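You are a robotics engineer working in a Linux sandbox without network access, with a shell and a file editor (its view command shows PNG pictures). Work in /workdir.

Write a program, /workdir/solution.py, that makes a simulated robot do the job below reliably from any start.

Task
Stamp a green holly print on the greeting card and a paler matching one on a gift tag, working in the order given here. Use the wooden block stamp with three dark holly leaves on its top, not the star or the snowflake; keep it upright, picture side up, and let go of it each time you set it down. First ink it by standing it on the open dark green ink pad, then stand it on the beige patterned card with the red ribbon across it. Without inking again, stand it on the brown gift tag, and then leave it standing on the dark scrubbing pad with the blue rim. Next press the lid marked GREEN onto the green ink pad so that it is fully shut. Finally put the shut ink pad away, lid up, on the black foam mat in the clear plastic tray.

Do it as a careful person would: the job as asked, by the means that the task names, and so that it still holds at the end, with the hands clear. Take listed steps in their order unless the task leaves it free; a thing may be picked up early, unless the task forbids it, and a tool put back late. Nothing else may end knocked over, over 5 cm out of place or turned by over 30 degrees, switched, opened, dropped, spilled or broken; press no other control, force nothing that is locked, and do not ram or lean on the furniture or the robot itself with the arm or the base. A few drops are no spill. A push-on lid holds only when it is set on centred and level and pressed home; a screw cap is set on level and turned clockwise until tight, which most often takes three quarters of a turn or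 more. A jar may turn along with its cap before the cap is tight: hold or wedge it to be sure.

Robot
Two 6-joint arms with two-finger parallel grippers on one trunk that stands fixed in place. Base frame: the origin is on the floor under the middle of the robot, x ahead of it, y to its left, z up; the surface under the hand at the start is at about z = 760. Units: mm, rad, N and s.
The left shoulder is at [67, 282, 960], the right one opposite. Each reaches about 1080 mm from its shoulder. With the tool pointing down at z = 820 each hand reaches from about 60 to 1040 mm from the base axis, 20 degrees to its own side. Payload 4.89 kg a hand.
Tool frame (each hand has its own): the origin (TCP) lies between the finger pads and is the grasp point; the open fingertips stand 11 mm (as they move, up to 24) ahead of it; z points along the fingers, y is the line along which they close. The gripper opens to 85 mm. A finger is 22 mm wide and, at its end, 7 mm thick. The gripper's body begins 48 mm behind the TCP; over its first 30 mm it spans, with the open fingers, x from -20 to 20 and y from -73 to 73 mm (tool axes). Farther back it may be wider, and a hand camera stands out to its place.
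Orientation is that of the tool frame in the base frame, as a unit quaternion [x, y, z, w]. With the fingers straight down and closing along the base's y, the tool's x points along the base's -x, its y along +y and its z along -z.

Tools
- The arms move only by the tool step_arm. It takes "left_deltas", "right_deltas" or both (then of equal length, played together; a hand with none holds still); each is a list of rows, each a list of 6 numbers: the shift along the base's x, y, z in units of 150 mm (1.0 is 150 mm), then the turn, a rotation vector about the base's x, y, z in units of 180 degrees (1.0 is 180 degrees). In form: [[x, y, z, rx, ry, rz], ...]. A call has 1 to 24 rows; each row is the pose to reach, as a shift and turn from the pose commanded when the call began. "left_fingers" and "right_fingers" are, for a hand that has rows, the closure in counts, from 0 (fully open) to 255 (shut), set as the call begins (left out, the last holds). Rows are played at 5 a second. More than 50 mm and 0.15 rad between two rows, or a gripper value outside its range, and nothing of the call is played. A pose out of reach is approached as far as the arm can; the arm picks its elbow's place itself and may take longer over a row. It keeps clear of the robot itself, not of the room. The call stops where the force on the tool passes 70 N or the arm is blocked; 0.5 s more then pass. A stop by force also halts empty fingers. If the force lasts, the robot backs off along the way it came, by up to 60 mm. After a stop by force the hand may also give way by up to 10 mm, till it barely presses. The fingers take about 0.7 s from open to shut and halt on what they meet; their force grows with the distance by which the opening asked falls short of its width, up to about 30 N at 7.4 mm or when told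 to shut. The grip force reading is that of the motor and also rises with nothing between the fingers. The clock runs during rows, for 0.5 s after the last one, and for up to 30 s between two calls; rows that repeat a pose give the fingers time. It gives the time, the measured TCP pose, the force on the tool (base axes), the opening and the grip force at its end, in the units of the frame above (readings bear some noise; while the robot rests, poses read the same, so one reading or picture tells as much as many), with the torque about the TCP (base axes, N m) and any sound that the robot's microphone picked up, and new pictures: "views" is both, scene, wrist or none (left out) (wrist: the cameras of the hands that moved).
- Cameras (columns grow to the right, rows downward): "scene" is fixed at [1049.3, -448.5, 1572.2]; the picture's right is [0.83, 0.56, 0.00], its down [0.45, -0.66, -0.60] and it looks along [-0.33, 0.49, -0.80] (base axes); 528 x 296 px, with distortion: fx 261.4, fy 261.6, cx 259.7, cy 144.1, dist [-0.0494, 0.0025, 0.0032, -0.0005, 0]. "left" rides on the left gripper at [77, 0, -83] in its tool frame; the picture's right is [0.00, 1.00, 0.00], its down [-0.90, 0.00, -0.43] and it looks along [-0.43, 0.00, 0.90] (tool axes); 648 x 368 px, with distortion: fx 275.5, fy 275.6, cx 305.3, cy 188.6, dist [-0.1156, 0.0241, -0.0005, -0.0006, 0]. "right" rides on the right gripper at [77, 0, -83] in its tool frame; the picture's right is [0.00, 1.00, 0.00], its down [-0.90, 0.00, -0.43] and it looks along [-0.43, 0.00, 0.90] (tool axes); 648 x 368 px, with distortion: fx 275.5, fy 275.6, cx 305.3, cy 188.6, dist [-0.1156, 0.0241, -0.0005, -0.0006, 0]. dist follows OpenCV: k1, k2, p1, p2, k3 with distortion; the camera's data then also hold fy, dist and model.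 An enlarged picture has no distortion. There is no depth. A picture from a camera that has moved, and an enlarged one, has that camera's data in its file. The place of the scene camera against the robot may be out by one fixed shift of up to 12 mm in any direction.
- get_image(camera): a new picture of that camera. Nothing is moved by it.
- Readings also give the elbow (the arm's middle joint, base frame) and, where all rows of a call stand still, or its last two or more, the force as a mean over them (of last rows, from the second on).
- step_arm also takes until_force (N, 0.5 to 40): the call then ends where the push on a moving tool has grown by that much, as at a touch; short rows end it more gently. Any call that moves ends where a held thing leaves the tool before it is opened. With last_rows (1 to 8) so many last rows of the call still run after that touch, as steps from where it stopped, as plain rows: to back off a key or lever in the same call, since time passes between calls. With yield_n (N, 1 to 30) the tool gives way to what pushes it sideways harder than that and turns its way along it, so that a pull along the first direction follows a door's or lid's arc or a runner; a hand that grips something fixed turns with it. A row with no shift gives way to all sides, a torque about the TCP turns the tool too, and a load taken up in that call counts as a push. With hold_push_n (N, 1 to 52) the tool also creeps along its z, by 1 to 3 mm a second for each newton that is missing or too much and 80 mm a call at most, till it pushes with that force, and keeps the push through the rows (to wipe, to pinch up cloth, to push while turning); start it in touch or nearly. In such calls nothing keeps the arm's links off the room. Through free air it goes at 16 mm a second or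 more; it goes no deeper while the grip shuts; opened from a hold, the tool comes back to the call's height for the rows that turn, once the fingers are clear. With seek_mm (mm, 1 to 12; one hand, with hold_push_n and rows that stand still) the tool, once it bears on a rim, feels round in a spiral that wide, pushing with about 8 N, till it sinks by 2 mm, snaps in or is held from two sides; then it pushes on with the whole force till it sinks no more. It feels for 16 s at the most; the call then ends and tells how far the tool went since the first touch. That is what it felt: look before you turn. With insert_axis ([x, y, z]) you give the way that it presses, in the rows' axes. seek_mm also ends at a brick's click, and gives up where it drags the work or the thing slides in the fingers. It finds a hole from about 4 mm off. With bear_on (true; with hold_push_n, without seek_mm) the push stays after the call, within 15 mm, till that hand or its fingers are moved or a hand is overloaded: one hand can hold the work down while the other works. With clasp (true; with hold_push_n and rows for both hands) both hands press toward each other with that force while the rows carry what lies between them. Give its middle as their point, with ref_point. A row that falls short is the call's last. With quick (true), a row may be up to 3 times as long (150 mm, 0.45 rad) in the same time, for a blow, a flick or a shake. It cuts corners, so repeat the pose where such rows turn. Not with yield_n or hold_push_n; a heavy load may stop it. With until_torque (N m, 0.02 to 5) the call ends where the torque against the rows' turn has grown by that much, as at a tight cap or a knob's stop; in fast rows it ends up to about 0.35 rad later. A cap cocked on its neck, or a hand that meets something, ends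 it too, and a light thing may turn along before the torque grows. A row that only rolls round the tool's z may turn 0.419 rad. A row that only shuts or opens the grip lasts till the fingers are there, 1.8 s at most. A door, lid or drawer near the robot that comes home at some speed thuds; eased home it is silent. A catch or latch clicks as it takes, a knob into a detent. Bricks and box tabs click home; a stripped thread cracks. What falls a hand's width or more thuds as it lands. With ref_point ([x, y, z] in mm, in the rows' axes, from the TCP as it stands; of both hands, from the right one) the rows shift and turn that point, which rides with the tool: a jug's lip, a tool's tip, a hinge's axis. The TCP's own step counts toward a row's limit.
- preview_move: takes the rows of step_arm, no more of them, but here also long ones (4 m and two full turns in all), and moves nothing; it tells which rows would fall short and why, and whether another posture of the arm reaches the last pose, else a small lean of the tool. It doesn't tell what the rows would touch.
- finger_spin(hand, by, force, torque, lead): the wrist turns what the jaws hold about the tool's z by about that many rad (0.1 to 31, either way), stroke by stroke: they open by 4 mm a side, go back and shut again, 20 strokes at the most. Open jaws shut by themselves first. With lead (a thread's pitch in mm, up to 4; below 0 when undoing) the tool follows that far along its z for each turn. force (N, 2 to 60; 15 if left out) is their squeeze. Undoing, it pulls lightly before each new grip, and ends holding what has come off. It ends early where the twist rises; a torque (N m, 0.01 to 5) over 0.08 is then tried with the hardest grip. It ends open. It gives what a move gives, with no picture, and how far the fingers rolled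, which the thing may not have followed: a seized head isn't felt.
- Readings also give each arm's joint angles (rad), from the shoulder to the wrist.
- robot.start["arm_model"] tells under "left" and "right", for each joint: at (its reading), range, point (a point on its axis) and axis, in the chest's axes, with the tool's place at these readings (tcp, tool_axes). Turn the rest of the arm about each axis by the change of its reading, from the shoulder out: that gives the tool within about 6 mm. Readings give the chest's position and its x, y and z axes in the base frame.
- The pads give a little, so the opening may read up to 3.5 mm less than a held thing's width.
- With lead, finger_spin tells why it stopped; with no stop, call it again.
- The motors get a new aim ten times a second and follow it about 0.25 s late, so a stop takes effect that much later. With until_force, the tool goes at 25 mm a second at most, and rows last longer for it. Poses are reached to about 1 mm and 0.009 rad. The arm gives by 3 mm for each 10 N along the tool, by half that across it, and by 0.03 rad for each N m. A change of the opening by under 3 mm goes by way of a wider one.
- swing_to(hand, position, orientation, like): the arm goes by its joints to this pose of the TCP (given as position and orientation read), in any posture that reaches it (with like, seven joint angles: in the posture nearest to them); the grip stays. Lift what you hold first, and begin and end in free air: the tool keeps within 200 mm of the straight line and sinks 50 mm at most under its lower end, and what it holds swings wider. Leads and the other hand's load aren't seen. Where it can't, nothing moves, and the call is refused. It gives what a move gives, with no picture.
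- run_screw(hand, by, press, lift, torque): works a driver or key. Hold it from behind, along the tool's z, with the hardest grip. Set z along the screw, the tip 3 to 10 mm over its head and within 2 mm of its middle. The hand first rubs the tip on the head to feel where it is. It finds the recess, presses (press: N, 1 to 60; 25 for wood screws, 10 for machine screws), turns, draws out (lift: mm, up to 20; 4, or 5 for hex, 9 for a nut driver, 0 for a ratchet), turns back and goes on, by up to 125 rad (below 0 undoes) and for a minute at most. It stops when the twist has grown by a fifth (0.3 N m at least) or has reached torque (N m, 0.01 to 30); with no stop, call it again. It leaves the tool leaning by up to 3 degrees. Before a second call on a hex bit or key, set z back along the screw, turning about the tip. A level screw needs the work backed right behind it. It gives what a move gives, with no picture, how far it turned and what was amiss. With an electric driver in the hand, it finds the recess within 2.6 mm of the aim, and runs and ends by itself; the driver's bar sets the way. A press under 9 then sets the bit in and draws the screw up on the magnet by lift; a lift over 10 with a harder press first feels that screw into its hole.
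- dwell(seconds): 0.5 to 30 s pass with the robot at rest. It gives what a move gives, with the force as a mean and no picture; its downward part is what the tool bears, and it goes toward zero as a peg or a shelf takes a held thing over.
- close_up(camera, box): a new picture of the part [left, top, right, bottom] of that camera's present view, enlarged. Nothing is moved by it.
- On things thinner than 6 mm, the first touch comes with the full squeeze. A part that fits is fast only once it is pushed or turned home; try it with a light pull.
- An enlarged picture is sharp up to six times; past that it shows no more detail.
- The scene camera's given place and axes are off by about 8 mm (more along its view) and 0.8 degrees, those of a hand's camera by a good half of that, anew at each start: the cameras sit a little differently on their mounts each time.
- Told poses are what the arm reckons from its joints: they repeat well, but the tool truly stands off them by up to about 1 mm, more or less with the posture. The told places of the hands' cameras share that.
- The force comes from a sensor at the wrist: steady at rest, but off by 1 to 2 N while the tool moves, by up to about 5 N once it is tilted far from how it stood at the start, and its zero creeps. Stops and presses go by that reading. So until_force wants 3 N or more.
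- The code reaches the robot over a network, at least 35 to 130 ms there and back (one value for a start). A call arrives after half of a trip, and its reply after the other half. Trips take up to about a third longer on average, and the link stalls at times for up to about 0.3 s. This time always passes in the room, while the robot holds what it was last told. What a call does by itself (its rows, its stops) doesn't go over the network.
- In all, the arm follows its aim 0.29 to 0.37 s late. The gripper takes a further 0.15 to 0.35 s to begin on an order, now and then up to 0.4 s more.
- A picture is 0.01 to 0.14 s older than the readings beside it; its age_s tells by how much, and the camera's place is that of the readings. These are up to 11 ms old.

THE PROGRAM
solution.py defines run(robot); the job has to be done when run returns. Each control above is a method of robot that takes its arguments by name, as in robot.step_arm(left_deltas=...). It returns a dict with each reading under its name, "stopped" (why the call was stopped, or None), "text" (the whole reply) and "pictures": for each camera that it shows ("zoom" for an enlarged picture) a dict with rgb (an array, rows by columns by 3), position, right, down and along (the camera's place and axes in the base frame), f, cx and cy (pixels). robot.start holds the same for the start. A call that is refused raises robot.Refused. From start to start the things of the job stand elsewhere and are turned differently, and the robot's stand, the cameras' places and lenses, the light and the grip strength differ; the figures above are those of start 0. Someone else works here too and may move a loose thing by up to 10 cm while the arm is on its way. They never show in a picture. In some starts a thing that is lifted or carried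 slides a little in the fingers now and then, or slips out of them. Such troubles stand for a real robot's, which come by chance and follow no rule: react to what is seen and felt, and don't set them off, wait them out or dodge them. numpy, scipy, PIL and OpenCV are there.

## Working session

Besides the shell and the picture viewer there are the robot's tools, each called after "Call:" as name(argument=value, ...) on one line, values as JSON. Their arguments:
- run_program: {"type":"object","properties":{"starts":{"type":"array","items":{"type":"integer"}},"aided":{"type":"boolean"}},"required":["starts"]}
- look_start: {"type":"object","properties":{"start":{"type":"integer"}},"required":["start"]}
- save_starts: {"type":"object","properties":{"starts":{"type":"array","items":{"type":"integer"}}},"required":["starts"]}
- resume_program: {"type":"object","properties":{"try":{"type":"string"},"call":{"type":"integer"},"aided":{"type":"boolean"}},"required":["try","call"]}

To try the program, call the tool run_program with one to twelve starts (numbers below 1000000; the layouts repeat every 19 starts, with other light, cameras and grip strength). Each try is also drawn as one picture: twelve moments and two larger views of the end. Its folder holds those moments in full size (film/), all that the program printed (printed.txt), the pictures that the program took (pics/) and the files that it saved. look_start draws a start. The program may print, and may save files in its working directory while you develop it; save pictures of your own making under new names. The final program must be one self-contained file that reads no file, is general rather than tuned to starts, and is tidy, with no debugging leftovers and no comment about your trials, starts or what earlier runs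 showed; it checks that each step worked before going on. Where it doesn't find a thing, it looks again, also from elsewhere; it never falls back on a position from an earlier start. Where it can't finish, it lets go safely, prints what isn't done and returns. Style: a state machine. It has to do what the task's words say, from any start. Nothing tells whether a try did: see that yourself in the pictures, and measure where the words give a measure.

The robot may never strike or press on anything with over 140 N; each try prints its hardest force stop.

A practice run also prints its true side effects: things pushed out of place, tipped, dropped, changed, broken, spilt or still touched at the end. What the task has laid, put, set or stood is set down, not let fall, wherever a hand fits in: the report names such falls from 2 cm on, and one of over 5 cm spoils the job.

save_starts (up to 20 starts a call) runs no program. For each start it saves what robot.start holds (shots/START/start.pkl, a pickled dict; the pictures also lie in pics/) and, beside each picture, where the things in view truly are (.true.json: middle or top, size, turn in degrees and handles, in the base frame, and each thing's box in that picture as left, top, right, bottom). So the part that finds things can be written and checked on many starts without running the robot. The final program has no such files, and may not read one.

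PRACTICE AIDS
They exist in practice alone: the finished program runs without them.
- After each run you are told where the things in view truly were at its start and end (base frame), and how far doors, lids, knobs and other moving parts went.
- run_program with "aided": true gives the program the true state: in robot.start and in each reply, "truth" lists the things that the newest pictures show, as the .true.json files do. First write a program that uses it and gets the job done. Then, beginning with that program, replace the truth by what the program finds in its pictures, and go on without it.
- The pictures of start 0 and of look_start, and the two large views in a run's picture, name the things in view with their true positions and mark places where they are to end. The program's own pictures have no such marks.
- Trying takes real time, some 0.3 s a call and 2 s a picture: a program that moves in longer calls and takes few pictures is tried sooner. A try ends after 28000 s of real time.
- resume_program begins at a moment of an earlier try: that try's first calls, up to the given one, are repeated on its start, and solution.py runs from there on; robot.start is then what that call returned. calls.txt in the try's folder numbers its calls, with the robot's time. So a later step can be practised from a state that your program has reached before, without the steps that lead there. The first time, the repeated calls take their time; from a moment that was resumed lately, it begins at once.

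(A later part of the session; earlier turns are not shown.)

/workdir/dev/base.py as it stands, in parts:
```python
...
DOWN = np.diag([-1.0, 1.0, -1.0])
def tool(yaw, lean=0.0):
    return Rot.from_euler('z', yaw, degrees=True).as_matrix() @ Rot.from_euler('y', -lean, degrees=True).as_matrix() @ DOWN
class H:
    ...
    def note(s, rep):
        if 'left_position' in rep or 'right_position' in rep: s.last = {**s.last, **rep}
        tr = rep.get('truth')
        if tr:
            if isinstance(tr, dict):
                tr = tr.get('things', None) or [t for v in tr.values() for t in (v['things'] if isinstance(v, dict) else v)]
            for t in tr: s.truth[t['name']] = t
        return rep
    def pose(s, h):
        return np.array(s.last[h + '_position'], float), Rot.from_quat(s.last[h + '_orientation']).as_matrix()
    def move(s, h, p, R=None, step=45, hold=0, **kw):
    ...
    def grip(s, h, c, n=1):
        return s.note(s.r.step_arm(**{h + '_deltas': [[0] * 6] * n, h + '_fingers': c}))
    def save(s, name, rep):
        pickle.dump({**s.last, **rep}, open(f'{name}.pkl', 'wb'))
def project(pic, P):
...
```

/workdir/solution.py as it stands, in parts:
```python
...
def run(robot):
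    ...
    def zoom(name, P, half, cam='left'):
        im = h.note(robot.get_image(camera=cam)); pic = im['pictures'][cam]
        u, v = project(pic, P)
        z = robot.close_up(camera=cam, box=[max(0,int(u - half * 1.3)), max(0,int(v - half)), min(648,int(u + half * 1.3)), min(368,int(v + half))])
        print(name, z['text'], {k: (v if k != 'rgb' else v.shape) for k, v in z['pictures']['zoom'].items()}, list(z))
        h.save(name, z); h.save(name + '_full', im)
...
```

```bash
cd /workdir; cat > dev/mont.py <<'EOF'
import sys,cv2,numpy as np,pickle
def load(f):
    if f.endswith('.pkl'):
        p=pickle.load(open(f,'rb'))['pictures']; p=p.get('zoom') or list(p.values())[0]
        return p['rgb'][:,:,::-1].copy()
    return cv2.imread(f)
def mont(ims,cols,out,w=648,h=372,labels=None):
    cells=[]
    for i,im in enumerate(ims):
        s=min(w/im.shape[1],h/im.shape[0]); im=cv2.resize(im,None,fx=s,fy=s,interpolation=cv2.INTER_AREA if s<1 else cv2.INTER_CUBIC)
        if im.ndim==2: im=cv2.cvtColor(im,cv2.COLOR_GRAY2BGR)
        c=np.zeros((h,w,3),np.uint8); c[:im.shape[0],:im.shape[1]]=im[:h,:w]
        if labels: cv2.putText(c,str(labels[i]),(4,14),0,0.45,(0,255,255),1)
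        cells.append(c)
    while len(cells)%cols: cells.append(cells[0]*0)
    cv2.imwrite(out,np.vstack([np.hstack(cells[i:i+cols]) for i in range(0,len(cells),cols)]))
if __name__=='__main__':
    fs=sys.argv[3:]
    mont([load(f) for f in fs],int(sys.argv[2]),sys.argv[1],labels=[f.split('/')[-1] for f in fs])
EOF
R=runs/003_start0; python3 dev/mont.py view/m.png 3 $R/{pad,lid,pad2,pad3,stamp,mat,card,tag,scrub}.pkl; grep -v "^{\|right_\|chest" $R/printed.txt | tail -45 | cut -c1-900
```

```text
left_wrist_force: [-0.4, 0.0, -0.1]
left_torque: [-0.01, -0.05, -0.01]
left_width: 85.1
left_grip_force: 0.0
left_joint angles: [-0.024, 0.164, 0.0, 1.765, 1.93, 1.576, -0.021]
left_elbow: [130.1, 415.0, 1378.9]
right joints allow a turn about the tool's z of: [2.967, -2.967]
tag 2.53 times; it has an f, cx and cy of its own {'position': array([ 617.8,  -25.6, 1003.3]), 'right': array([-0.343 ,  0.9393,  0.0058]), 'down': array([0.8492, 0.3074, 0.4294]), 'along': array([ 0.4016,  0.1523, -0.903 ]), 'f': 696.0, 'cx': 176.3, 'cy': 69.4, 'age_s': 0.033, 'rgb': (372, 648, 3)} ['stopped', 'text', '2.53 times; it has an f, cx and cy of its own', 'truth', 'pictures']
scrub 1.92 times; it has an f, cx and cy of its own {'position': array([ 617.9,  -25.7, 1003.3]), 'right': array([-0.343 ,  0.9393,  0.0058]), 'down': array([0.8492, 0.3074, 0.4294]), 'along': array([ 0.4016,  0.1523, -0.903 ]), 'f': 528.4, 'cx': 215.8, 'cy': 318.8, 'age_s': 0.053, 'rgb': (372, 648, 3)} ['stopped', 'text', '1.92 times; it has an f, cx and cy of its own', 'truth', 'pictures']
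time: 23.4
left_position: [957.3, 300.9, 911.9]
left_orientation: [0.002, 1.0, -0.001, 0.003]
left_wrist_force: [-0.3, 0.0, -0.1]
left_torque: [-0.01, -0.03, -0.01]
left_width: 85.1
left_grip_force: 0.0
left_joint angles: [-0.017, 1.311, 0.0, 0.045, 1.361, 1.569, -0.021]
left_elbow: [471.0, 420.1, 1070.0]
left hand out of reach, approached as far as the arm can: row 9 (row 9: joint 3 at its end (1 is at the shoulder); short by 12.0 mm and 0.0 rad)
left joints allow a turn about the tool's z of: [2.967, -2.967]
time: 24.2
left_position: [957.2, 300.9, 911.8]
left_orientation: [0.002, 1.0, -0.001, 0.003]
left_wrist_force: [-0.5, 0.0, -0.1]
left_mean force: [-0.31, 0.02, -0.14]
left_torque: [0.0, -0.07, -0.02]
left_width: 85.1
left_grip_force: 0.1
left_joint angles: [-0.017, 1.314, 0.0, 0.037, 1.356, 1.569, -0.019]
left_elbow: [471.1, 420.0, 1068.0]
left joints allow a turn about the tool's z of: [2.967, -2.967]
time: 25.3
left_position: [911.7, 300.5, 911.4]
left_orientation: [0.002, 1.0, -0.001, 0.003]
left_wrist_force: [0.3, 0.1, 0.0]
left_torque: [0.0, 0.05, 0.0]
left_width: 85.1
left_grip_force: 0.1
left_joint angles: [-0.017, 1.002, 0.0, 0.661, 1.669, 1.569, -0.019]
left_elbow: [418.2, 418.9, 1189.0]
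left joints allow a turn about the tool's z of: [2.967, -2.967]
60 26.6 65.1 0.1
120 28.0 45.1 0.1
180 29.3 25.3 0.0
255 30.5 0.0 22.5
```

View /workdir/view/m.png

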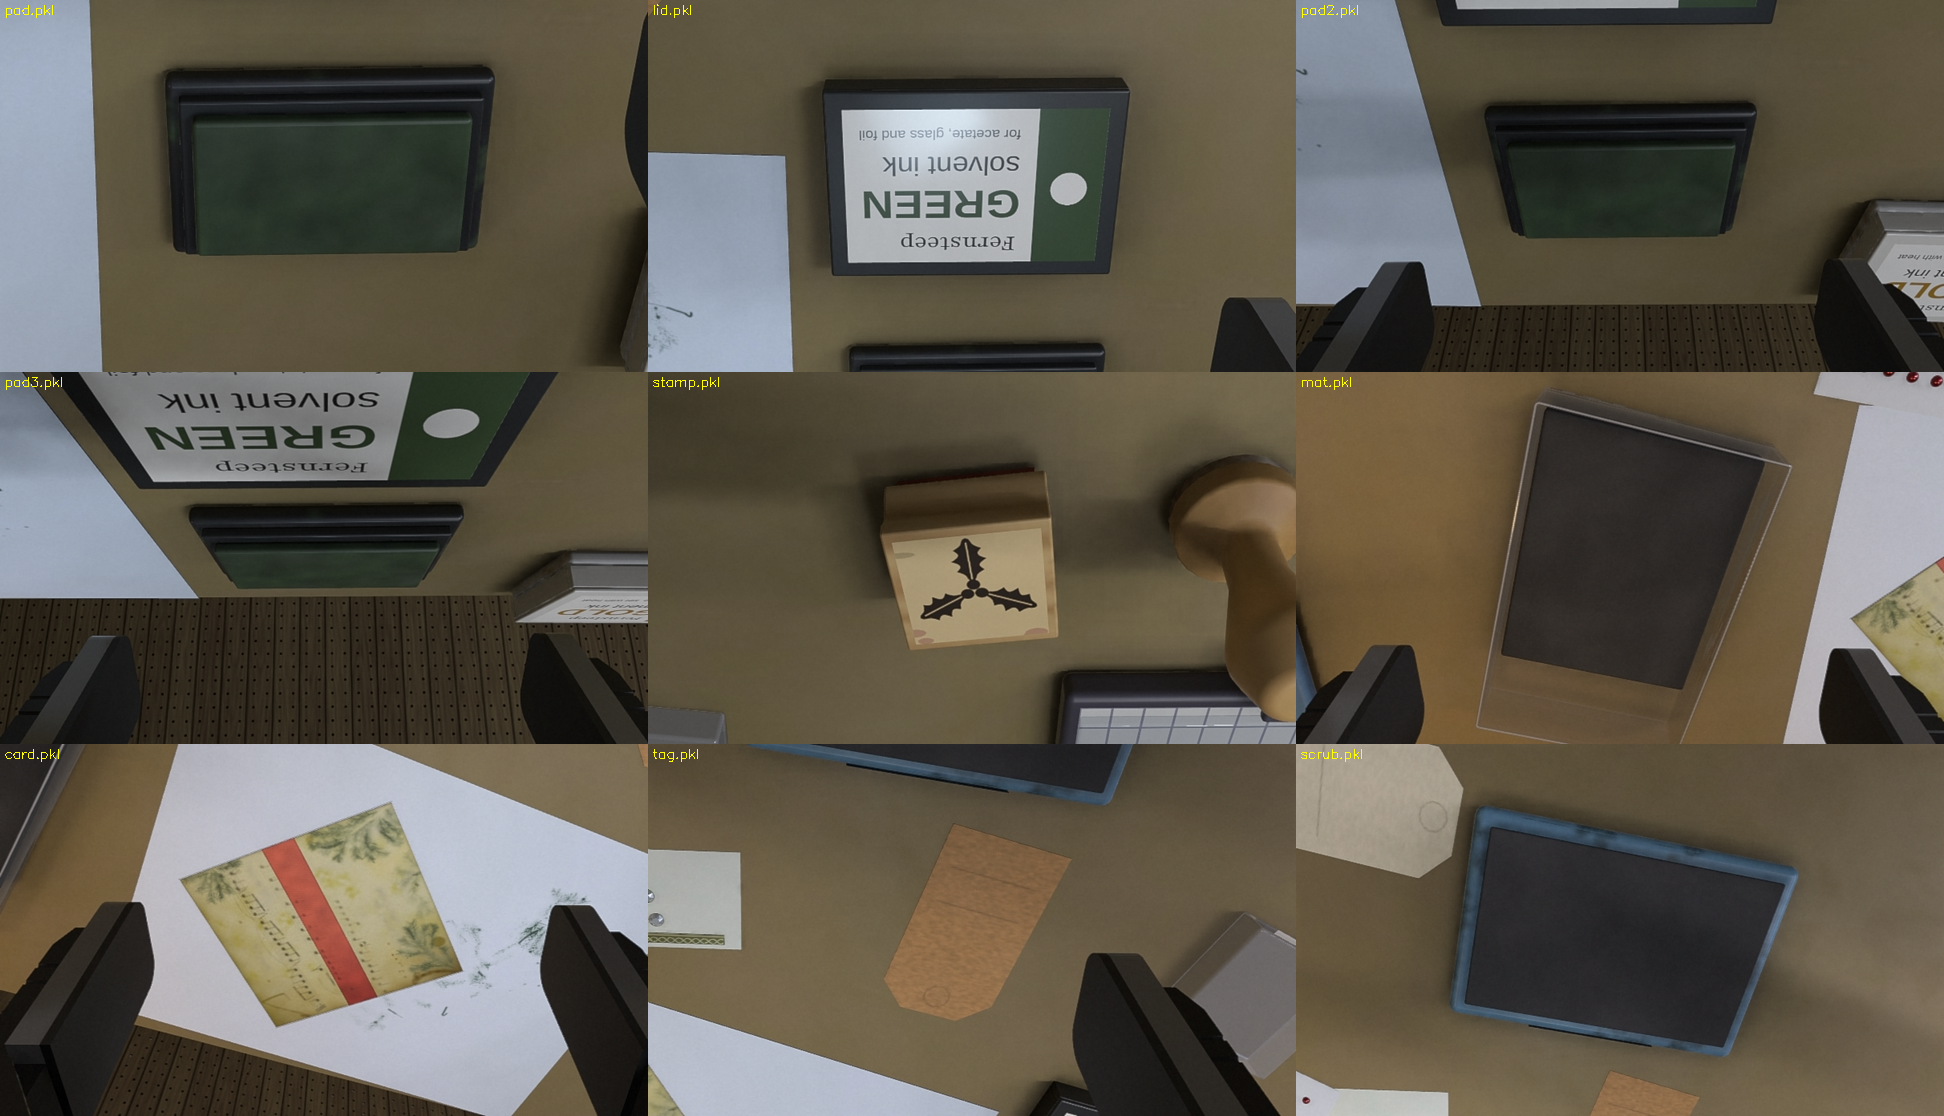

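```bash
cd /workdir; cat dev/base.py > solution.py; cat >> solution.py <<'EOF'
def run(robot):
    h = H(robot)
    def show(tag, r):
        p, R = h.pose('left')
        print(tag, r['time'], p, np.round(np.degrees(Rot.from_matrix(R @ DOWN.T).as_rotvec()), 2), r['left_wrist_force'], r.get('left_mean force'), r['left_width'], r['stopped'])
    p0, _ = h.pose('left')
    r = h.move('left', [520, 170, 830], tool(0, 0)); show('arrive', r)
    print({k: v for k, v in r.items() if k not in ('text', 'truth', 'pictures')})
    for i in range(4):
        show('dwell', h.note(robot.dwell(seconds=0.5)))
    for dx in (0.3, 0.3, 0.3, 1, 1, -1, -0.3, -0.3):
        show(f'dx {dx}', h.note(robot.step_arm(left_deltas=[[dx / 150, 0, 0, 0, 0, 0]])))
    for da in (0.2, 0.2, 0.5, -0.2, -0.2, -0.5):
        show(f'da {da}', h.note(robot.step_arm(left_deltas=[[0, 0, 0, 0, 0, da / 180]])))
    for c in (0, 27, 51, 87, 135, 255):
        h.move('left', [520, 170, 795], tool(0, 0))
        show(f'grip {c}', h.grip('left', c))
        r = h.move('left', [520, 170, 765], step=2, until_force=4); show('touch', r)
        if c == 0: print(r['text'])
        show('dwell', h.note(robot.dwell(seconds=0.5)))
        show('up1', h.note(robot.step_arm(left_deltas=[[0, 0, 1 / 150, 0, 0, 0]] * 3)))
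        show('up1', h.note(robot.step_arm(left_deltas=[[0, 0, 1 / 150, 0, 0, 0]] * 3)))
    h.move('left', [520, 170, 795], tool(0, 0))
    r = h.move('left', [520, 170, 765], step=5, until_force=4); show('touch fast', r)
    r = h.note(robot.step_arm(left_deltas=[[0] * 6] * 5, hold_push_n=20)); show('push', r); print(r['text'])
    show('dwell', h.note(robot.dwell(seconds=0.5)))
    h.move('left', [520, 170, 830], tool(0, 0))
    h.grip('left', 87)
    r = h.move('left', [520, 170, 830], tool(0, 25))
    sc = h.note(robot.get_image(camera='scene'))['pictures']['scene']
    u, v = project(sc, [500, 170, 870])
    h.save('hand', robot.close_up(camera='scene', box=[int(u - 50), int(v - 35), int(u + 50), int(v + 35)]))
    r = h.move('left', [520, 170, 830], tool(55, 0))
    h.save('hand2', robot.close_up(camera='scene', box=[int(u - 50), int(v - 35), int(u + 50), int(v + 35)]))
    r = h.move('left', [520, 170, 830], tool(-35, 0))
    h.save('hand3', robot.close_up(camera='scene', box=[int(u - 50), int(v - 35), int(u + 50), int(v + 35)]))
    for c in (0, 51, 87, 135, 255):
        h.grip('left', c); h.save(f'f{c}', robot.get_image(camera='left'))
    print(robot.preview_move(left_deltas=[[4.6, 0, 0, 0, 0, 0]]))
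EOF
```

```text
(no output)
```

Call:
run_program(starts=[6], aided=true)

```text
start 6: the program ran to its end; ended at 91 s after 79 calls; force stops 0; side effects: none; picture: runs/004_start6/film.png
truly, at the start (base frame, mm): holly stamp middle [794.0, 319.0, 772.0], turned 42.0 degrees; green ink pad middle [943.0, 233.0, 768.0], turned -29.0 degrees; acetate card front middle [895.0, -32.0, 761.0], turned -137.0 degrees; kraft gift tag middle [720.0, 80.0, 760.0], turned 0.0 degrees; stamp scrubbing pad middle [641.0, 53.0, 767.0], turned 96.0 degrees; black foam stamping mat middle [855.0, -235.0, 770.0], turned -103.0 degrees; cream gift tag middle [585.0, -90.0, 760.0], turned 7.0 degrees; scalloped stamp block middle [430.0, -100.0, 772.0], turned -90.0 degrees; felt ink blender middle [582.0, 400.0, 793.0], turned -90.0 degrees; pearl sticker sheet middle [749.0, -108.0, 760.0], turned -100.0 degrees; gem sticker sheet middle [735.0, -38.0, 760.0], turned -72.0 degrees; star stamp middle [450.0, 300.0, 772.0], turned -90.0 degrees; gold border sticker middle [753.0, -34.0, 761.0], turned -72.0 degrees; white card blank middle [603.0, -335.0, 760.0], turned 1.0 degrees; snowflake stamp middle [450.0, 400.0, 772.0], turned -90.0 degrees; square stamp block middle [690.0, 215.0, 766.0], turned -99.0 degrees
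truly, at the end (base frame, mm): holly stamp middle [794.0, 319.0, 772.0], turned 42.0 degrees; green ink pad middle [943.0, 233.0, 768.0], turned -29.0 degrees; acetate card front middle [895.0, -32.0, 761.0], turned -137.0 degrees; kraft gift tag middle [720.0, 80.0, 760.0], turned 0.0 degrees; stamp scrubbing pad middle [641.0, 53.0, 767.0], turned 96.0 degrees; black foam stamping mat middle [855.0, -235.0, 770.0], turned -103.0 degrees; star stamp middle [450.0, 300.0, 772.0], turned -90.0 degrees; square stamp block middle [690.0, 215.0, 766.0], turned -99.0 degrees; cream gift tag middle [585.0, -90.0, 760.0], turned 7.0 degrees; felt ink blender middle [582.0, 400.0, 793.0], turned -90.0 degrees; snowflake stamp middle [450.0, 400.0, 772.0], turned -90.0 degrees; scalloped stamp block middle [430.0, -100.0, 772.0], turned -90.0 degrees; green ink pad lid middle [800.0, 210.0, 766.0], turned -90.0 degrees; gem sticker sheet middle [735.0, -38.0, 760.0], turned -72.0 degrees; pearl sticker sheet middle [749.0, -108.0, 760.0], turned -100.0 degrees; gold border sticker middle [753.0, -34.0, 761.0], turned -72.0 degrees
ow 1: joint 3 at its end (1 is at the shoulder); short by 265.0 mm and 0.0 rad; no clear posture reaches the last pose from here)', 'truth': [{'name': 'holly stamp', 'centre': [794.0, 319.0, 772.0], 'size': [40.0, 40.0, 24.0], 'yaw': 42.0, 'tilt': 0, 'foot_top_z': [760.0, 784.0]}, {'name': 'green ink pad', 'centre': [943.0, 233.0, 768.0], 'size': [96.0, 68.0, 16.0], 'yaw': -29.0, 'tilt': 0, 'foot_top_z': [760.0, 775.0]}, {'name': 'acetate card front', 'centre': [895.0, -32.0, 761.0], 'size': [118.0, 122.0, 1.0], 'yaw': -137.0, 'tilt': 0, 'foot_top_z': [760.0, 761.0]}, {'name': 'kraft gift tag', 'centre': [720.0, 80.0, 760.0], 'size': [50.0, 90.0, 0.0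], 'yaw': 0.0, 'tilt': 0, 'foot_top_z': [760.0, 760.0]}, {'name': 'stamp scrubbing pad', 'centre': [641.0, 53.0, 767.0], 'size': [136.0, 88.0, 15.0], 'yaw': 96.0, 'tilt': 0, 'foot_top_z': [760.0, 775.0]}, {'name': 'black foam stamping mat', 'centre': [855.0, -235.0, 770.0], 'size': [96.0, 128.0, 12.0], 'yaw': -103.0, 'tilt': 0, 'foot_top_z': [764.0, 776.0]}, {'name': 'star stamp', 'centre': [450.0, 300.0, 772.0], 'size': [32.0, 32.0, 24.0], 'yaw': -90.0, 'tilt': 0, 'foot_top_z': [760.0, 784.0]}, {'name': 'square stamp block', 'centre': [690.0, 215.0, 766.0], 'size': [60.0, 60.0, 13.0], 'yaw': -99.0, 'tilt': 0, 'foot_top_z': [760.0, 773.0]}, {'name': 'cream gift tag', 'centre': [585.0, -90.0, 760.0], 'size': [50.0, 90.0, 0.0], 'yaw': 7.0, 'tilt': 0, 'foot_top_z': [760.0, 760.0]}, {'name': 'felt ink blender', 'centre': [582.0, 400.0, 793.0], 'size': [34.0, 34.0, 66.0], 'yaw': -90.0, 'tilt': 0, 'foot_top_z': [760.0, 826.0]}, {'name': 'snowflake stamp', 'centre': [450.0, 400.0, 772.0], 'size': [45.0, 45.0, 24.0], 'yaw': -90.0, 'tilt': 0, 'foot_top_z': [760.0, 784.0]}, {'name': 'scalloped stamp block', 'centre': [430.0, -100.0, 772.0], 'size': [104.0, 104.0, 13.0], 'yaw': -90.0, 'tilt': 0, 'foot_top_z': [765.0, 778.0]}, {'name': 'green ink pad lid', 'centre': [800.0, 210.0, 766.0], 'size': [96.0, 68.0, 12.0], 'yaw': -90.0, 'tilt': 0, 'foot_top_z': [760.0, 772.0]}, {'name': 'gem sticker sheet', 'centre': [735.0, -38.0, 760.0], 'size': [72.0, 46.0, 0.0], 'yaw': -72.0, 'tilt': 0, 'foot_top_z': [760.0, 761.0]}, {'name': 'pearl sticker sheet', 'centre': [749.0, -108.0, 760.0], 'size': [79.0, 72.0, 0.0], 'yaw': -100.0, 'tilt': 0, 'foot_top_z': [760.0, 761.0]}, {'name': 'gold border sticker', 'centre': [753.0, -34.0, 761.0], 'size': [62.0, 5.0, 0.0], 'yaw': -72.0, 'tilt': 0, 'foot_top_z':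 [761.0, 761.0]}], 'pictures': {}}
```

```bash
cd /workdir; R=$(ls -d runs/* | tail -1); grep -v "^right_\|^chest" $R/printed.txt | cut -c1-700; python3 dev/mont.py view/m.png 3 $R/{hand,hand2,hand3,f0,f51,f87,f135,f255}.pkl
```

```text
arrive 2.1 [520.1 169.8 830.2] [0.11 0.11 0.  ] [0.9, -0.5, 0.1] None 85.3 None
{'stopped': None, 'time': 2.1, 'left_position': [520.1, 169.8, 830.2], 'left_orientation': [0.0, 1.0, 0.001, -0.001], 'left_wrist_force': [0.9, -0.5, 0.1], 'left_torque': [0.06, 0.12, 0.02], 'left_width': 85.3, 'left_grip_force': 0.0, 'left_joint angles': [0.241, 0.339, 0.0, 2.058, 2.395, 1.573, 0.241], 'left_elbow': [195.9, 380.0, 1361.0], 'right_position': [549.2, -115.9, 993.5], 'right_orientation': [0.002, 1.0, 0.0, 0.0], 'right_wrist_force': [-0.2, -0.3, -0.2], 'right_torque': [0.04, -0.04, 0.02], 'right_width': 85.3, 'right_grip_force': 0.1, 'right_joint angles': [0.321, 0.222, 0.0, 1.71, 1.932, 1.571, 0.326], 'right_elbow': [146.9, -384.0, 1375.2], "left joints allow a turn about the 
dwell 3.1 [520.  170.1 829.8] [0.   0.11 0.  ] [0.5, -0.2, 0.2] [0.57, -0.42, 0.0] 85.3 None
dwell 4.2 [520.  170.1 829.8] [0.   0.11 0.  ] [0.7, -0.2, 0.2] [0.55, -0.36, 0.11] 85.3 None
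dwell 5.2 [520.  170.1 829.8] [0.   0.11 0.  ] [0.4, -0.7, -0.3] [0.57, -0.37, 0.14] 85.3 None
dwell 6.3 [520.  170.1 829.8] [0.   0.11 0.  ] [0.3, -0.6, 0.0] [0.52, -0.33, 0.04] 85.3 None
dx 0.3 7.1 [520.  170.1 829.8] [0.   0.11 0.  ] [0.4, -0.3, 0.0] None 85.3 None
dx 0.3 8.0 [521.  170.1 829.5] [0.   0.11 0.  ] [0.3, -0.4, -0.1] None 85.3 None
dx 0.3 8.9 [520.9 170.1 829.6] [0.   0.11 0.  ] [0.4, -0.6, 0.1] None 85.3 None
dx 1 9.8 [522.  170.1 829.6] [0.   0.11 0.  ] [-0.2, -0.2, 0.2] None 85.3 None
dx 1 10.6 [523.2 169.9 829.8] [0.   0.11 0.  ] [-0.3, -0.3, -0.2] None 85.3 None
dx -1 11.5 [522.  170.  829.7] [0.   0.11 0.  ] [0.2, -0.7, 0.0] None 85.3 None
dx -0.3 12.4 [522.1 170.  829.7] [0.   0.11 0.  ] [0.3, -0.4, -0.4] None 85.3 None
dx -0.3 13.2 [522.1 170.  829.7] [0.   0.11 0.  ] [0.1, -0.7, -0.4] None 85.3 None
da 0.2 14.1 [522.1 170.  829.7] [0.   0.11 0.  ] [0.3, -0.8, 0.1] None 85.3 None
da 0.2 15.0 [521.  170.2 829.7] [0.   0.11 0.46] [0.5, -0.5, 0.1] None 85.3 None
da 0.5 15.8 [521.  170.2 829.6] [0.   0.11 1.03] [0.1, -0.8, -0.6] None 85.3 None
da -0.2 16.7 [521.1 170.2 829.7] [0.   0.11 1.03] [0.4, -0.9, -0.7] None 85.3 None
da -0.2 17.6 [521.1 170.2 829.7] [0.   0.11 0.57] [0.5, -0.7, -0.2] None 85.3 None
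da -0.5 18.5 [521.1 170.2 829.7] [0.   0.11 0.  ] [0.3, -0.8, -0.1] None 85.3 None
grip 0 20.3 [520.1 170.  795.5] [ 0.   -0.23  0.  ] [0.8, -0.4, 0.2] [0.71, -0.4, 0.26] 85.3 None
touch 23.9 [519.9 169.9 770.6] [ 0.   -0.23  0.  ] [-0.1, -0.8, 1.1] None 85.3 stopped in row 15 (left hand): the force on the tool changed by as much as was asked; the commanded pose now lies on the row's line, as far along as the tool got
time: 23.9
left_position: [519.9, 169.9, 770.6]
left_orientation: [0.0, 1.0, 0.0, 0.002]
left_wrist_force: [-0.1, -0.8, 1.1]
left_torque: [0.09, -0.01, 0.02]
left_width: 85.3
left_grip_force: 0.2
left_joint angles: [0.239, 0.464, 0.0, 2.096, 2.562, 1.573, 0.241]
left_elbow: [243.0, 367.9, 1340.0]
left joints allow a turn about the tool's z of: [3.142, -2.793]
stopped in row 15 (left hand): the force on the tool changed by as much as was asked; the commanded pose now lies on the row's line, as far along as the tool got
dwell 24.9 [519.9 169.9 770.6] [ 0.   -0.23  0.  ] [0.0, -0.4, 0.4] [0.0, -0.52, 0.47] 85.3 None
up1 26.2 [520.1 170.1 771.7] [ 0.   -0.23  0.  ] [0.1, -0.7, 0.7] [0.01, -0.66, 0.55] 85.3 None
up1 27.4 [520.1 169.9 772.7] [ 0.   -0.23  0.  ] [0.1, -0.4, 0.3] [0.02, -0.53, 0.4] 85.3 None
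grip 27 29.6 [520.2 169.9 794.4] [0.   0.11 0.  ] [0.2, 0.1, 0.3] [-0.13, -0.14, 0.18] 76.4 None
touch 32.8 [520.1 169.7 774. ] [0.   0.11 0.  ] [0.4, 0.1, 0.6] None 76.4 stopped in row 13 (left hand): the force on the tool changed by as much as was asked; the commanded pose now lies on the row's line, as far along as the tool got
dwell 33.8 [520.1 169.8 774. ] [0.   0.11 0.  ] [-0.1, 0.3, 0.8] [0.16, 0.24, 0.9] 76.4 None
up1 35.1 [520.  169.8 775.1] [0.   0.11 0.  ] [0.5, 0.1, 0.3] [0.39, 0.22, 0.3] 76.4 None
up1 36.4 [520.2 169.8 776.1] [0.   0.11 0.  ] [0.6, 0.6, 0.3] [0.37, 0.4, 0.08] 76.4 None
grip 51 38.3 [519.4 170.6 794.7] [0. 0. 0.] [0.5, -0.9, -0.6] [0.35, -0.68, -0.77] 68.5 None
touch 41.1 [520.1 170.1 776.6] [0. 0. 0.] [0.6, 0.5, 0.0] None 68.5 stopped in row 11 (left hand): the force on the tool changed by as much as was asked; the commanded pose now lies on the row's line, as far along as the tool got
dwell 42.2 [520.  170.1 776.6] [0. 0. 0.] [0.4, 0.1, 0.4] [0.55, 0.25, 0.06] 68.5 None
up1 43.5 [519.8 170.  777.6] [0. 0. 0.] [0.2, 0.0, 0.1] [0.26, -0.03, -0.06] 68.5 None
up1 44.7 [519.9 169.9 778.4] [0. 0. 0.] [0.4, 0.0, 0.3] [0.11, -0.16, -0.09] 68.5 None
grip 87 46.9 [520.  169.9 794.7] [0. 0. 0.] [0.8, 0.4, -0.4] [0.53, 0.15, -0.17] 56.5 None
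touch 49.5 [520.  170.1 779.4] [0. 0. 0.] [0.0, -0.5, 0.3] None 56.5 stopped in row 10 (left hand): the force on the tool changed by as much as was asked; the commanded pose now lies on the row's line, as far along as the tool got
dwell 50.5 [519.9 170.1 779.4] [0. 0. 0.] [-0.2, -0.8, 0.1] [-0.2, -0.8, 0.35] 56.5 None
up1 51.8 [519.9 169.8 780.6] [0. 0. 0.] [-0.2, -0.6, -0.6] [0.14, -0.63, -0.2] 56.5 None
up1 53.1 [520.1 169.9 781.6] [0. 0. 0.] [0.8, -0.1, -0.5] [0.63, -0.18, -0.23] 56.5 None
grip 135 55.2 [520.2 169.8 795. ] [0. 0. 0.] [0.0, -0.6, -0.8] [0.02, -0.57, -0.79] 40.3 None
touch 57.5 [520.  170.6 782.1] [0. 0. 0.] [0.3, -0.3, 0.5] None 40.3 stopped in row 9 (left hand): the force on the tool changed by as much as was asked; the commanded pose now lies on the row's line, as far along as the tool got
dwell 58.6 [520.  170.6 782.2] [0. 0. 0.] [0.2, -0.7, 0.1] [0.41, -0.44, 0.26] 40.3 None
up1 59.9 [519.9 170.6 783.2] [0. 0. 0.] [0.2, -0.4, -0.5] [0.22, -0.24, -0.33] 40.3 None
up1 61.1 [520.2 170.7 784.4] [0. 0. 0.] [0.5, -0.2, -0.1] [0.46, -0.43, -0.13] 40.3 None
grip 255 63.7 [520.  169.6 794.9] [0. 0. 0.] [-0.4, 0.0, 0.0] [-0.14, 0.0, -0.18] 0.0 None
touch 65.8 [520.  169.6 783.6] [0. 0. 0.] [0.2, -0.3, 0.7] None 0.0 stopped in row 8 (left hand): the force on the tool changed by as much as was asked; the commanded pose now lies on the row's line, as far along as the tool got
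dwell 66.8 [520.  169.6 783.6] [0. 0. 0.] [0.5, -0.1, 0.7] [0.38, -0.04, 0.61] 0.0 None
up1 68.1 [520.2 169.7 784.9] [0. 0. 0.] [0.1, 0.1, 0.2] [0.14, -0.15, 0.3] 0.0 None
up1 69.3 [520.  169.5 785.7] [0. 0. 0.] [0.3, -0.2, -0.2] [0.27, -0.38, -0.15] 0.0 None
touch fast 71.7 [519.9 170.2 783.6] [0. 0. 0.] [0.1, -0.6, 0.7] None 0.0 stopped in row 5 (left hand): the force on the tool changed by as much as was asked; the commanded pose now lies on the row's line, as far along as the tool got
push 73.3 [519.9 170.2 783.5] [0. 0. 0.] [-4.2, 1.4, 18.5] [-3.95, 1.26, 17.27] 0.0 None
time: 73.3
left_position: [519.9, 170.2, 783.5]
left_orientation: [0.0, 1.0, 0.0, 0.0]
left_wrist_force: [-4.2, 1.4, 18.5]
left_mean force: [-3.95, 1.26, 17.27]
left_torque: [0.07, 0.19, 0.03]
left_width: 0.0
left_grip_force: 20.3
left_joint angles: [0.237, 0.436, 0.0, 2.087, 2.524, 1.571, 0.239]
left_elbow: [233.0, 371.0, 1344.9]
left joints allow a turn about the tool's z of: [3.142, -2.793]
dwell 74.4 [519.9 170.2 783.5] [0. 0. 0.] [-4.3, 1.3, 18.4] [-4.33, 1.43, 18.5] 0.0 None
{'stopped': None, 'text': 'left hand would fall short: row 1 (row 1: joint 3 at its end (1 is at the shoulder); short by 265.0 mm and 0.0 rad; no clear posture reaches the last pose from here)', 'left hand would fall short': 'row 1 (row 1: joint 3 at its end (1 is at the shoulder); short by 265.0 mm and 0.0 rad; no clear posture reaches the last pose from here)', 'truth': [{'name': 'holly stamp', 'centre': [794.0, 319.0, 772.0], 'size': [40.0, 40.0, 24.0], 'yaw': 42.0, 'tilt': 0, 'foot_top_z': [760.0, 784.0]}, {'name': 'green ink pad', 'centre': [943.0, 233.0, 768.0], 'size': [96.0, 68.0, 16.0], 'yaw': -29.0, 'tilt': 0, 'foot_top_z': [760.0, 775.0]}, {'name': 'acetate card front', 'centre': 
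```

View /workdir/view/m.png

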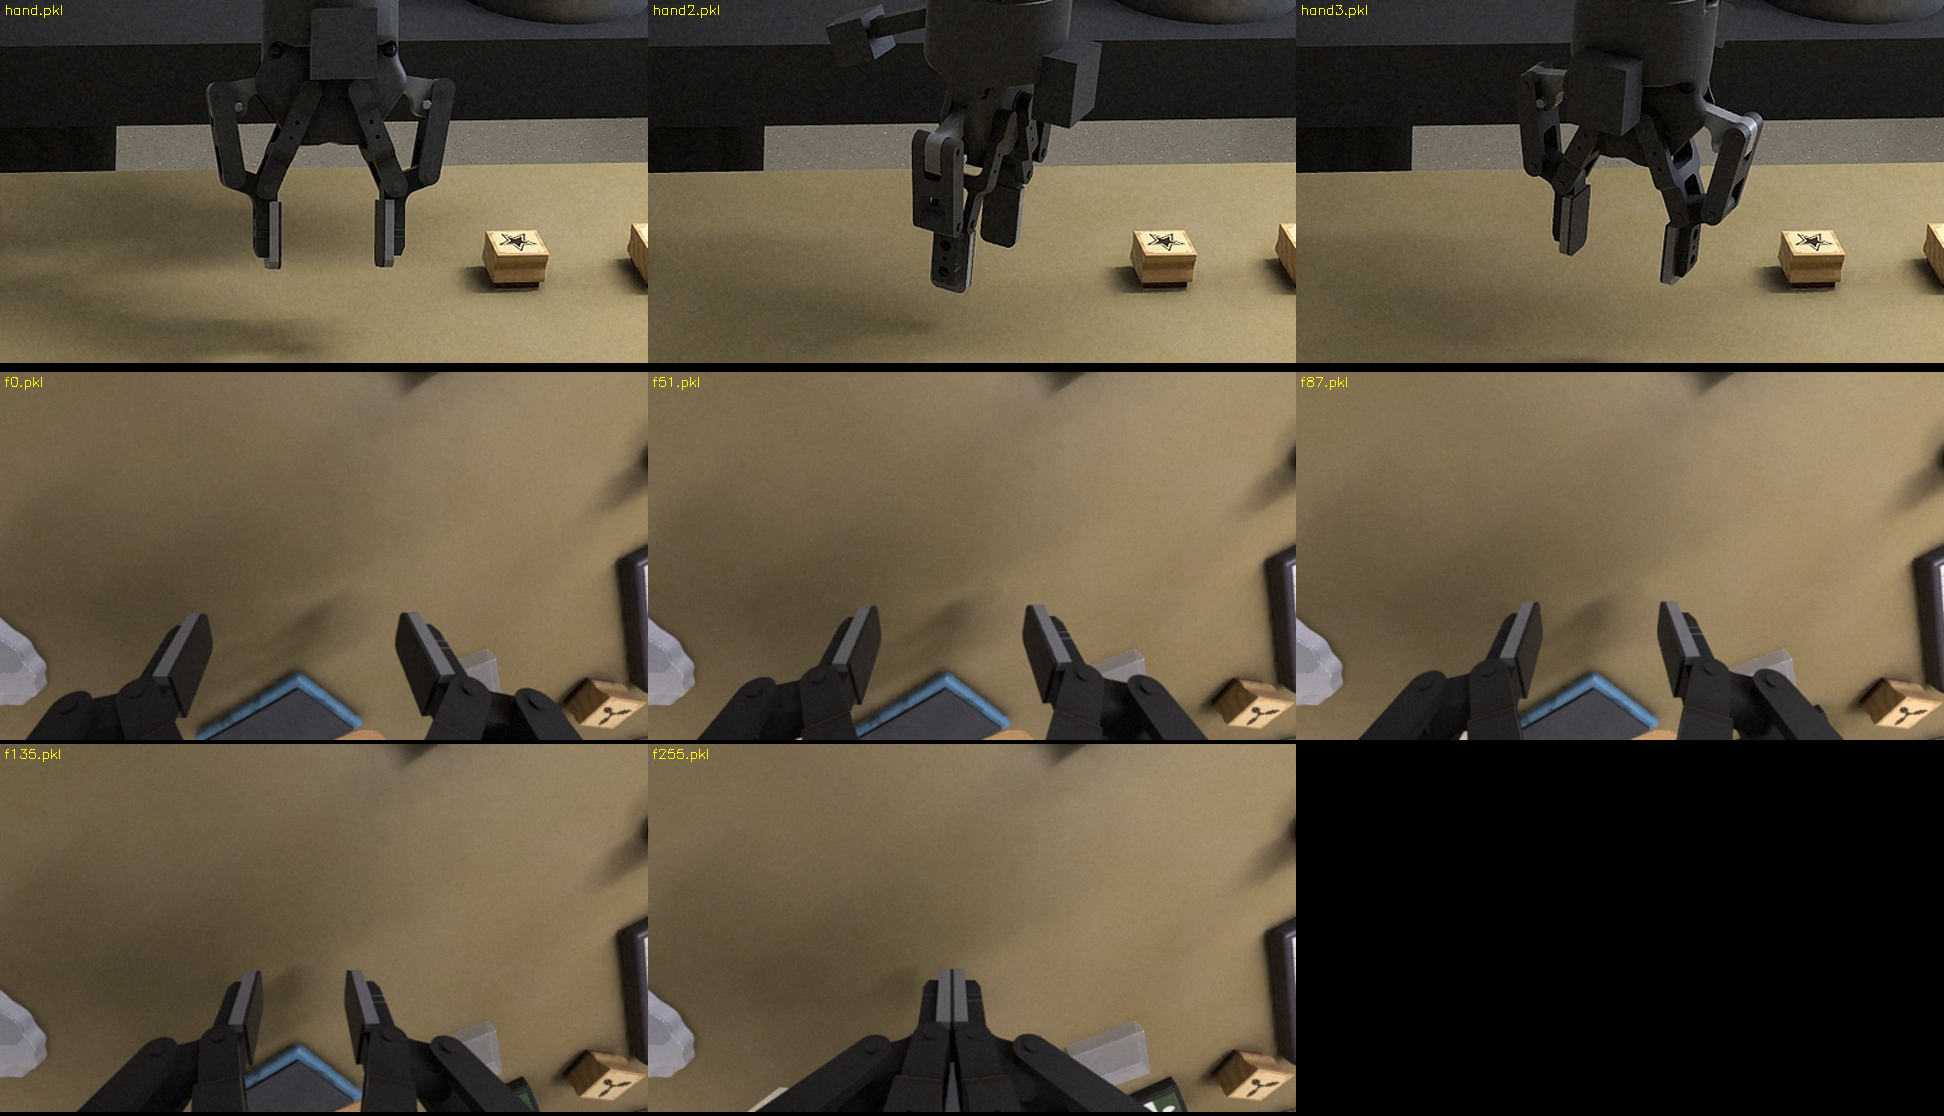

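```bash
cd /workdir; cat > dev/base2.py <<'EOF'
import pickle, numpy as np, cv2
from scipy.spatial.transform import Rotation as Rot
DOWN = np.diag([-1.0, 1.0, -1.0])
def tool(yaw, lean=0.0):
    return Rot.from_euler('z', yaw, degrees=True).as_matrix() @ Rot.from_euler('y', -lean, degrees=True).as_matrix() @ DOWN
def tip(w): return float(np.interp(w, [0, 20, 40, 56.5, 68.5, 76.4, 85.3], [23.6, 23.6, 22.1, 19.4, 16.6, 14.0, 10.6]))
class H:
    def __init__(s, robot):
        s.r = robot; s.last = robot.start; s.truth = {}
        s.note(robot.start)
        s.cmd = {h: s.pose(h) for h in ('left', 'right')}
    def note(s, rep):
        if 'left_position' in rep: s.last = {**s.last, **rep}
        for t in rep.get('truth') or []: s.truth[t['name']] = t
        return rep
    def pose(s, h):
        return np.array(s.last[h + '_position'], float), Rot.from_quat(s.last[h + '_orientation']).as_matrix()
    def move(s, h, p, R=None, step=45, hold=0, **kw):
        p0, R0 = s.cmd[h]
        R = R0 if R is None else R
        d = np.array(p, float) - p0; w = Rot.from_matrix(R @ R0.T).as_rotvec()
        n = int(max(1, np.ceil(np.linalg.norm(d) / step), np.ceil(np.linalg.norm(w) / 0.14)))
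        rows = [list(np.r_[d * k / n / 150, w * k / n / np.pi]) for k in range(1, n + 1)]
        rows += [rows[-1]] * hold
        rep = s.note(s.r.step_arm(**{h + '_deltas': rows[:24]}, **kw))
        k = min(n, 24)
        s.cmd[h] = (p0 + d * k / n, Rot.from_rotvec(w * k / n).as_matrix() @ R0)
        if rep['stopped'] or 'out of reach' in rep['text'] or 'hold_push_n' in kw:
            q = s.pose(h)[0]
            if 'on the row' in str(rep['stopped']) and np.linalg.norm(d) > 0:
                s.cmd[h] = (p0 + d * ((q - p0) @ d) / (d @ d), s.cmd[h][1])
            else: s.cmd[h] = s.pose(h)
        elif n > 24: return s.move(h, p, R, step, hold, **kw)
        return rep
    def by(s, h, d, **kw): return s.move(h, s.cmd[h][0] + np.array(d, float), **kw)
    def grip(s, h, w, n=1):
        return s.note(s.r.step_arm(**{h + '_deltas': [[0] * 6] * n, h + '_fingers': int(np.clip(round((85 - w) * 3), 0, 255))}))
    def save(s, name, rep):
        pickle.dump({**s.last, **rep}, open(f'{name}.pkl', 'wb'))
    def show(s, tag, r, h='left'):
        p, R = s.pose(h)
        print(tag, r['time'], p, np.round(np.degrees(Rot.from_matrix(R @ s.cmd[h][1].T).as_rotvec()), 2), r[h + '_wrist_force'], r[h + '_torque'], r[h + '_width'], r[h + '_grip_force'], r['stopped'], [l for l in r['text'].split('\n') if not l.startswith(('left_', 'right_', 'time', 'chest', 'left joints', 'right joints', 'stopped'))])
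    def zoom(s, name, P, half, cam='left'):
        im = s.note(s.r.get_image(camera=cam)); pic = im['pictures'][cam]
        u, v = project(pic, P); Hh, W = pic['rgb'].shape[:2]
        z = s.note(s.r.close_up(camera=cam, box=[max(0, int(u - half * 1.6)), max(0, int(v - half)), min(W, int(u + half * 1.6)), min(Hh, int(v + half))]))
        s.save(name, z)
    def tell(s, *names):
        for n in names: print('   ', {k: v for k, v in s.truth[n].items() if k != 'size'})
def project(pic, P):
    v = np.array(P, float) - pic['position']
    x, y, z = v @ pic['right'], v @ pic['down'], v @ pic['along']
    x, y = x / z, y / z
    r2 = x * x + y * y
    k = pic.get('dist', [0] * 5)
    g = 1 + k[0] * r2 + k[1] * r2 * r2
    return np.array([pic['f'] * x * g + pic['cx'], pic['f'] * y * g + pic['cy']])
EOF
cat dev/base2.py > solution.py; cat >> solution.py <<'EOF'
def run(robot):
    h = H(robot); L = 'left'
    pad = h.truth['green ink pad']; P = np.array(pad['centre'])
    h.move(L, [P[0], P[1], 820], tool(pad['yaw']))
    h.show('down', h.move(L, [P[0], P[1], 778.3], step=10))
    h.show('grip', h.grip(L, 0)); h.zoom('padgrip', P, 130)
    h.show('up', h.by(L, [0, 0, 35], step=10))
    h.show('carry', h.move(L, [520, 170, 813], tool(-20), step=35))
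    h.move(L, [520, 170, 784], step=10)
    h.show('set', h.move(L, [520, 170, 770], step=2, until_force=4))
    h.zoom('padset', [520, 170, 770], 130)
    h.show('open', h.grip(L, 85)); h.by(L, [0, 0, 50])
    h.zoom('padfree', [520, 170, 770], 110); h.tell('green ink pad')
    h.move(L, [800, 210, 830], tool(-90))
    h.show('down', h.move(L, [800, 210, 779.8], step=10))
    h.show('grip', h.grip(L, 0)); h.zoom('lidgrip', [800, 210, 770], 130)
    h.show('up', h.by(L, [0, 0, 35], step=10))
    h.show('carry', h.move(L, [520, 170, 815], tool(-20), step=35))
    h.zoom('lidhover', [520, 170, 790], 130); h.tell('green ink pad', 'green ink pad lid')
    h.move(L, [520, 170, 799], step=10)
    h.zoom('lidhover2', [520, 170, 780], 130)
    for i in range(8):
        h.show('lower', h.by(L, [0, 0, -1.5], step=1, hold=2))
    h.zoom('lidon', [520, 170, 780], 130); h.tell('green ink pad', 'green ink pad lid')
    for i in range(8):
        r = h.by(L, [0, 0, -1], step=1, hold=2); h.show('lower', r)
        if r['left_wrist_force'][2] > 35: break
    h.zoom('lidon2', [520, 170, 780], 130); h.tell('green ink pad', 'green ink pad lid')
    h.show('up', h.by(L, [0, 0, 20], step=5))
    h.zoom('lifted', [520, 170, 780], 130); h.tell('green ink pad', 'green ink pad lid')
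    h.show('set', h.move(L, [520, 170, 770], step=2, until_force=4))
    h.show('open', h.grip(L, 85)); h.by(L, [0, 0, 50])
    h.zoom('shut', [520, 170, 770], 110); h.tell('green ink pad', 'green ink pad lid')
EOF
```

```text
(no output)
```

Call:
run_program(starts=[6], aided=true)

```text
start 6: the program ran to its end; ended at 59 s after 55 calls; force stops 0; side effects: none; picture: runs/005_start6/film.png
truly, at the start (base frame, mm): holly stamp middle [794.0, 319.0, 772.0], turned 42.0 degrees; green ink pad middle [943.0, 233.0, 768.0], turned -29.0 degrees; acetate card front middle [895.0, -32.0, 761.0], turned -137.0 degrees; kraft gift tag middle [720.0, 80.0, 760.0], turned 0.0 degrees; stamp scrubbing pad middle [641.0, 53.0, 767.0], turned 96.0 degrees; black foam stamping mat middle [855.0, -235.0, 770.0], turned -103.0 degrees; cream gift tag middle [585.0, -90.0, 760.0], turned 7.0 degrees; scalloped stamp block middle [430.0, -100.0, 772.0], turned -90.0 degrees; felt ink blender middle [582.0, 400.0, 793.0], turned -90.0 degrees; pearl sticker sheet middle [749.0, -108.0, 760.0], turned -100.0 degrees; gem sticker sheet middle [735.0, -38.0, 760.0], turned -72.0 degrees; star stamp middle [450.0, 300.0, 772.0], turned -90.0 degrees; gold border sticker middle [753.0, -34.0, 761.0], turned -72.0 degrees; white card blank middle [603.0, -335.0, 760.0], turned 1.0 degrees; snowflake stamp middle [450.0, 400.0, 772.0], turned -90.0 degrees; square stamp block middle [690.0, 215.0, 766.0], turned -99.0 degrees
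truly, at the end (base frame, mm): holly stamp middle [794.0, 319.0, 772.0], turned 42.0 degrees; green ink pad middle [520.0, 169.0, 768.0], turned -20.0 degrees; acetate card front middle [895.0, -32.0, 761.0], turned -137.0 degrees; kraft gift tag middle [720.0, 80.0, 760.0], turned 0.0 degrees; stamp scrubbing pad middle [641.0, 53.0, 767.0], turned 96.0 degrees; black foam stamping mat middle [855.0, -235.0, 770.0], turned -103.0 degrees; green ink pad lid middle [520.0, 169.0, 773.0], turned -20.0 degrees; star stamp middle [450.0, 300.0, 772.0], turned -90.0 degrees; square stamp block middle [690.0, 215.0, 766.0], turned -99.0 degrees; cream gift tag middle [585.0, -90.0, 760.0], turned 7.0 degrees; felt ink blender middle [582.0, 400.0, 793.0], turned -90.0 degrees; snowflake stamp middle [450.0, 400.0, 772.0], turned -90.0 degrees; scalloped stamp block middle [430.0, -100.0, 772.0], turned -90.0 degrees; pearl sticker sheet middle [749.0, -108.0, 760.0], turned -100.0 degrees; gem sticker sheet middle [735.0, -38.0, 760.0], turned -72.0 degrees; gold border sticker middle [753.0, -34.0, 761.0], turned -72.0 degrees
truly, parts that move: stamping platform lid turns from 0 (shut) to 115 (open) degrees: -0.2 at the start, -0.2 to -0.2 on the way, -0.2 at the end
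e []
lower 40.8 [519.8 170.2 788.5] [ 0.13  0.09 -0.15] [0.2, 0.0, -0.1] [0.01, 0.04, 0.01] 68.0 29.0 None []
lower 42.4 [520.  170.2 788.2] [ 0.11 -0.02 -0.15] [-0.2, 0.0, 2.3] [0.03, -0.02, 0.01] 68.0 28.9 None []
    {'name': 'green ink pad', 'centre': [520.0, 170.0, 768.0], 'yaw': -20.0, 'tilt': 0, 'foot_top_z': [760.0, 775.0]}
    {'name': 'green ink pad lid', 'centre': [520.0, 170.0, 775.0], 'yaw': -20.0, 'tilt': 0, 'foot_top_z': [768.0, 781.0]}
lower 43.8 [520.2 170.1 788.1] [ 0.11 -0.02 -0.15] [-0.7, 0.3, 4.6] [0.0, -0.03, 0.01] 68.0 28.5 None []
lower 45.0 [520.5 170.3 787.9] [ 0.11 -0.02 -0.15] [-0.7, 0.5, 7.2] [-0.02, 0.01, 0.01] 68.0 28.5 None []
lower 46.3 [520.9 170.2 787.8] [ 0.23 -0.04 -0.15] [-1.1, 1.1, 9.5] [-0.07, 0.06, 0.01] 68.0 28.8 None []
lower 47.6 [520.8 170.1 787.8] [ 0.09 -0.13 -0.04] [0.3, 0.7, 11.8] [-0.01, 0.11, 0.02] 68.0 28.9 None []
lower 48.8 [520.8 170.  786.9] [ 0.09 -0.13 -0.04] [-0.4, 1.3, 13.0] [0.02, 0.1, 0.01] 68.0 28.9 None ['heard: snap']
lower 50.1 [520.8 169.9 786.9] [ 0.09 -0.13 -0.04] [-0.3, 0.7, 14.8] [0.05, 0.1, 0.01] 68.0 28.5 None []
lower 51.4 [520.9 169.8 786.8] [ 0.09 -0.13 -0.04] [-0.7, 1.0, 17.7] [0.04, 0.13, 0.01] 68.0 29.0 None []
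lower 52.6 [521.  169.7 786.8] [ 0.09 -0.13 -0.04] [-1.3, 1.2, 20.2] [0.06, 0.15, 0.01] 68.0 28.9 None []
    {'name': 'green ink pad', 'centre': [521.0, 169.0, 768.0], 'yaw': -20.0, 'tilt': 0, 'foot_top_z': [760.0, 775.0]}
    {'name': 'green ink pad lid', 'centre': [521.0, 169.0, 773.0], 'yaw': -20.0, 'tilt': 0, 'foot_top_z': [767.0, 779.0]}
up 54.2 [520.1 169.8 798.6] [ 0.13  0.09 -0.04] [-0.1, -0.9, -1.4] [0.11, 0.01, 0.01] 68.0 28.5 None []
    {'name': 'green ink pad', 'centre': [520.0, 169.0, 779.0], 'yaw': -20.0, 'tilt': 0, 'foot_top_z': [772.0, 787.0]}
    {'name': 'green ink pad lid', 'centre': [520.0, 169.0, 785.0], 'yaw': -20.0, 'tilt': 0, 'foot_top_z': [779.0, 791.0]}
set 56.7 [520.8 169.7 787.1] [ 0.11 -0.02 -0.04] [0.4, -0.6, 0.2] [0.11, -0.02, 0.02] 68.0 28.2 stopped in row 9 (left hand): the force on the tool changed by as much as was asked; the commanded pose now lies on the row's line, as far along as the tool got []
open 58.2 [520.8 169.7 787.1] [ 0.11 -0.02 -0.04] [0.5, -0.8, 0.0] [0.1, 0.07, 0.02] 85.3 0.0 None []
    {'name': 'green ink pad', 'centre': [520.0, 169.0, 768.0], 'yaw': -20.0, 'tilt': 0, 'foot_top_z': [760.0, 775.0]}
    {'name': 'green ink pad lid', 'centre': [520.0, 169.0, 773.0], 'yaw': -20.0, 'tilt': 0, 'foot_top_z': [767.0, 779.0]}
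```

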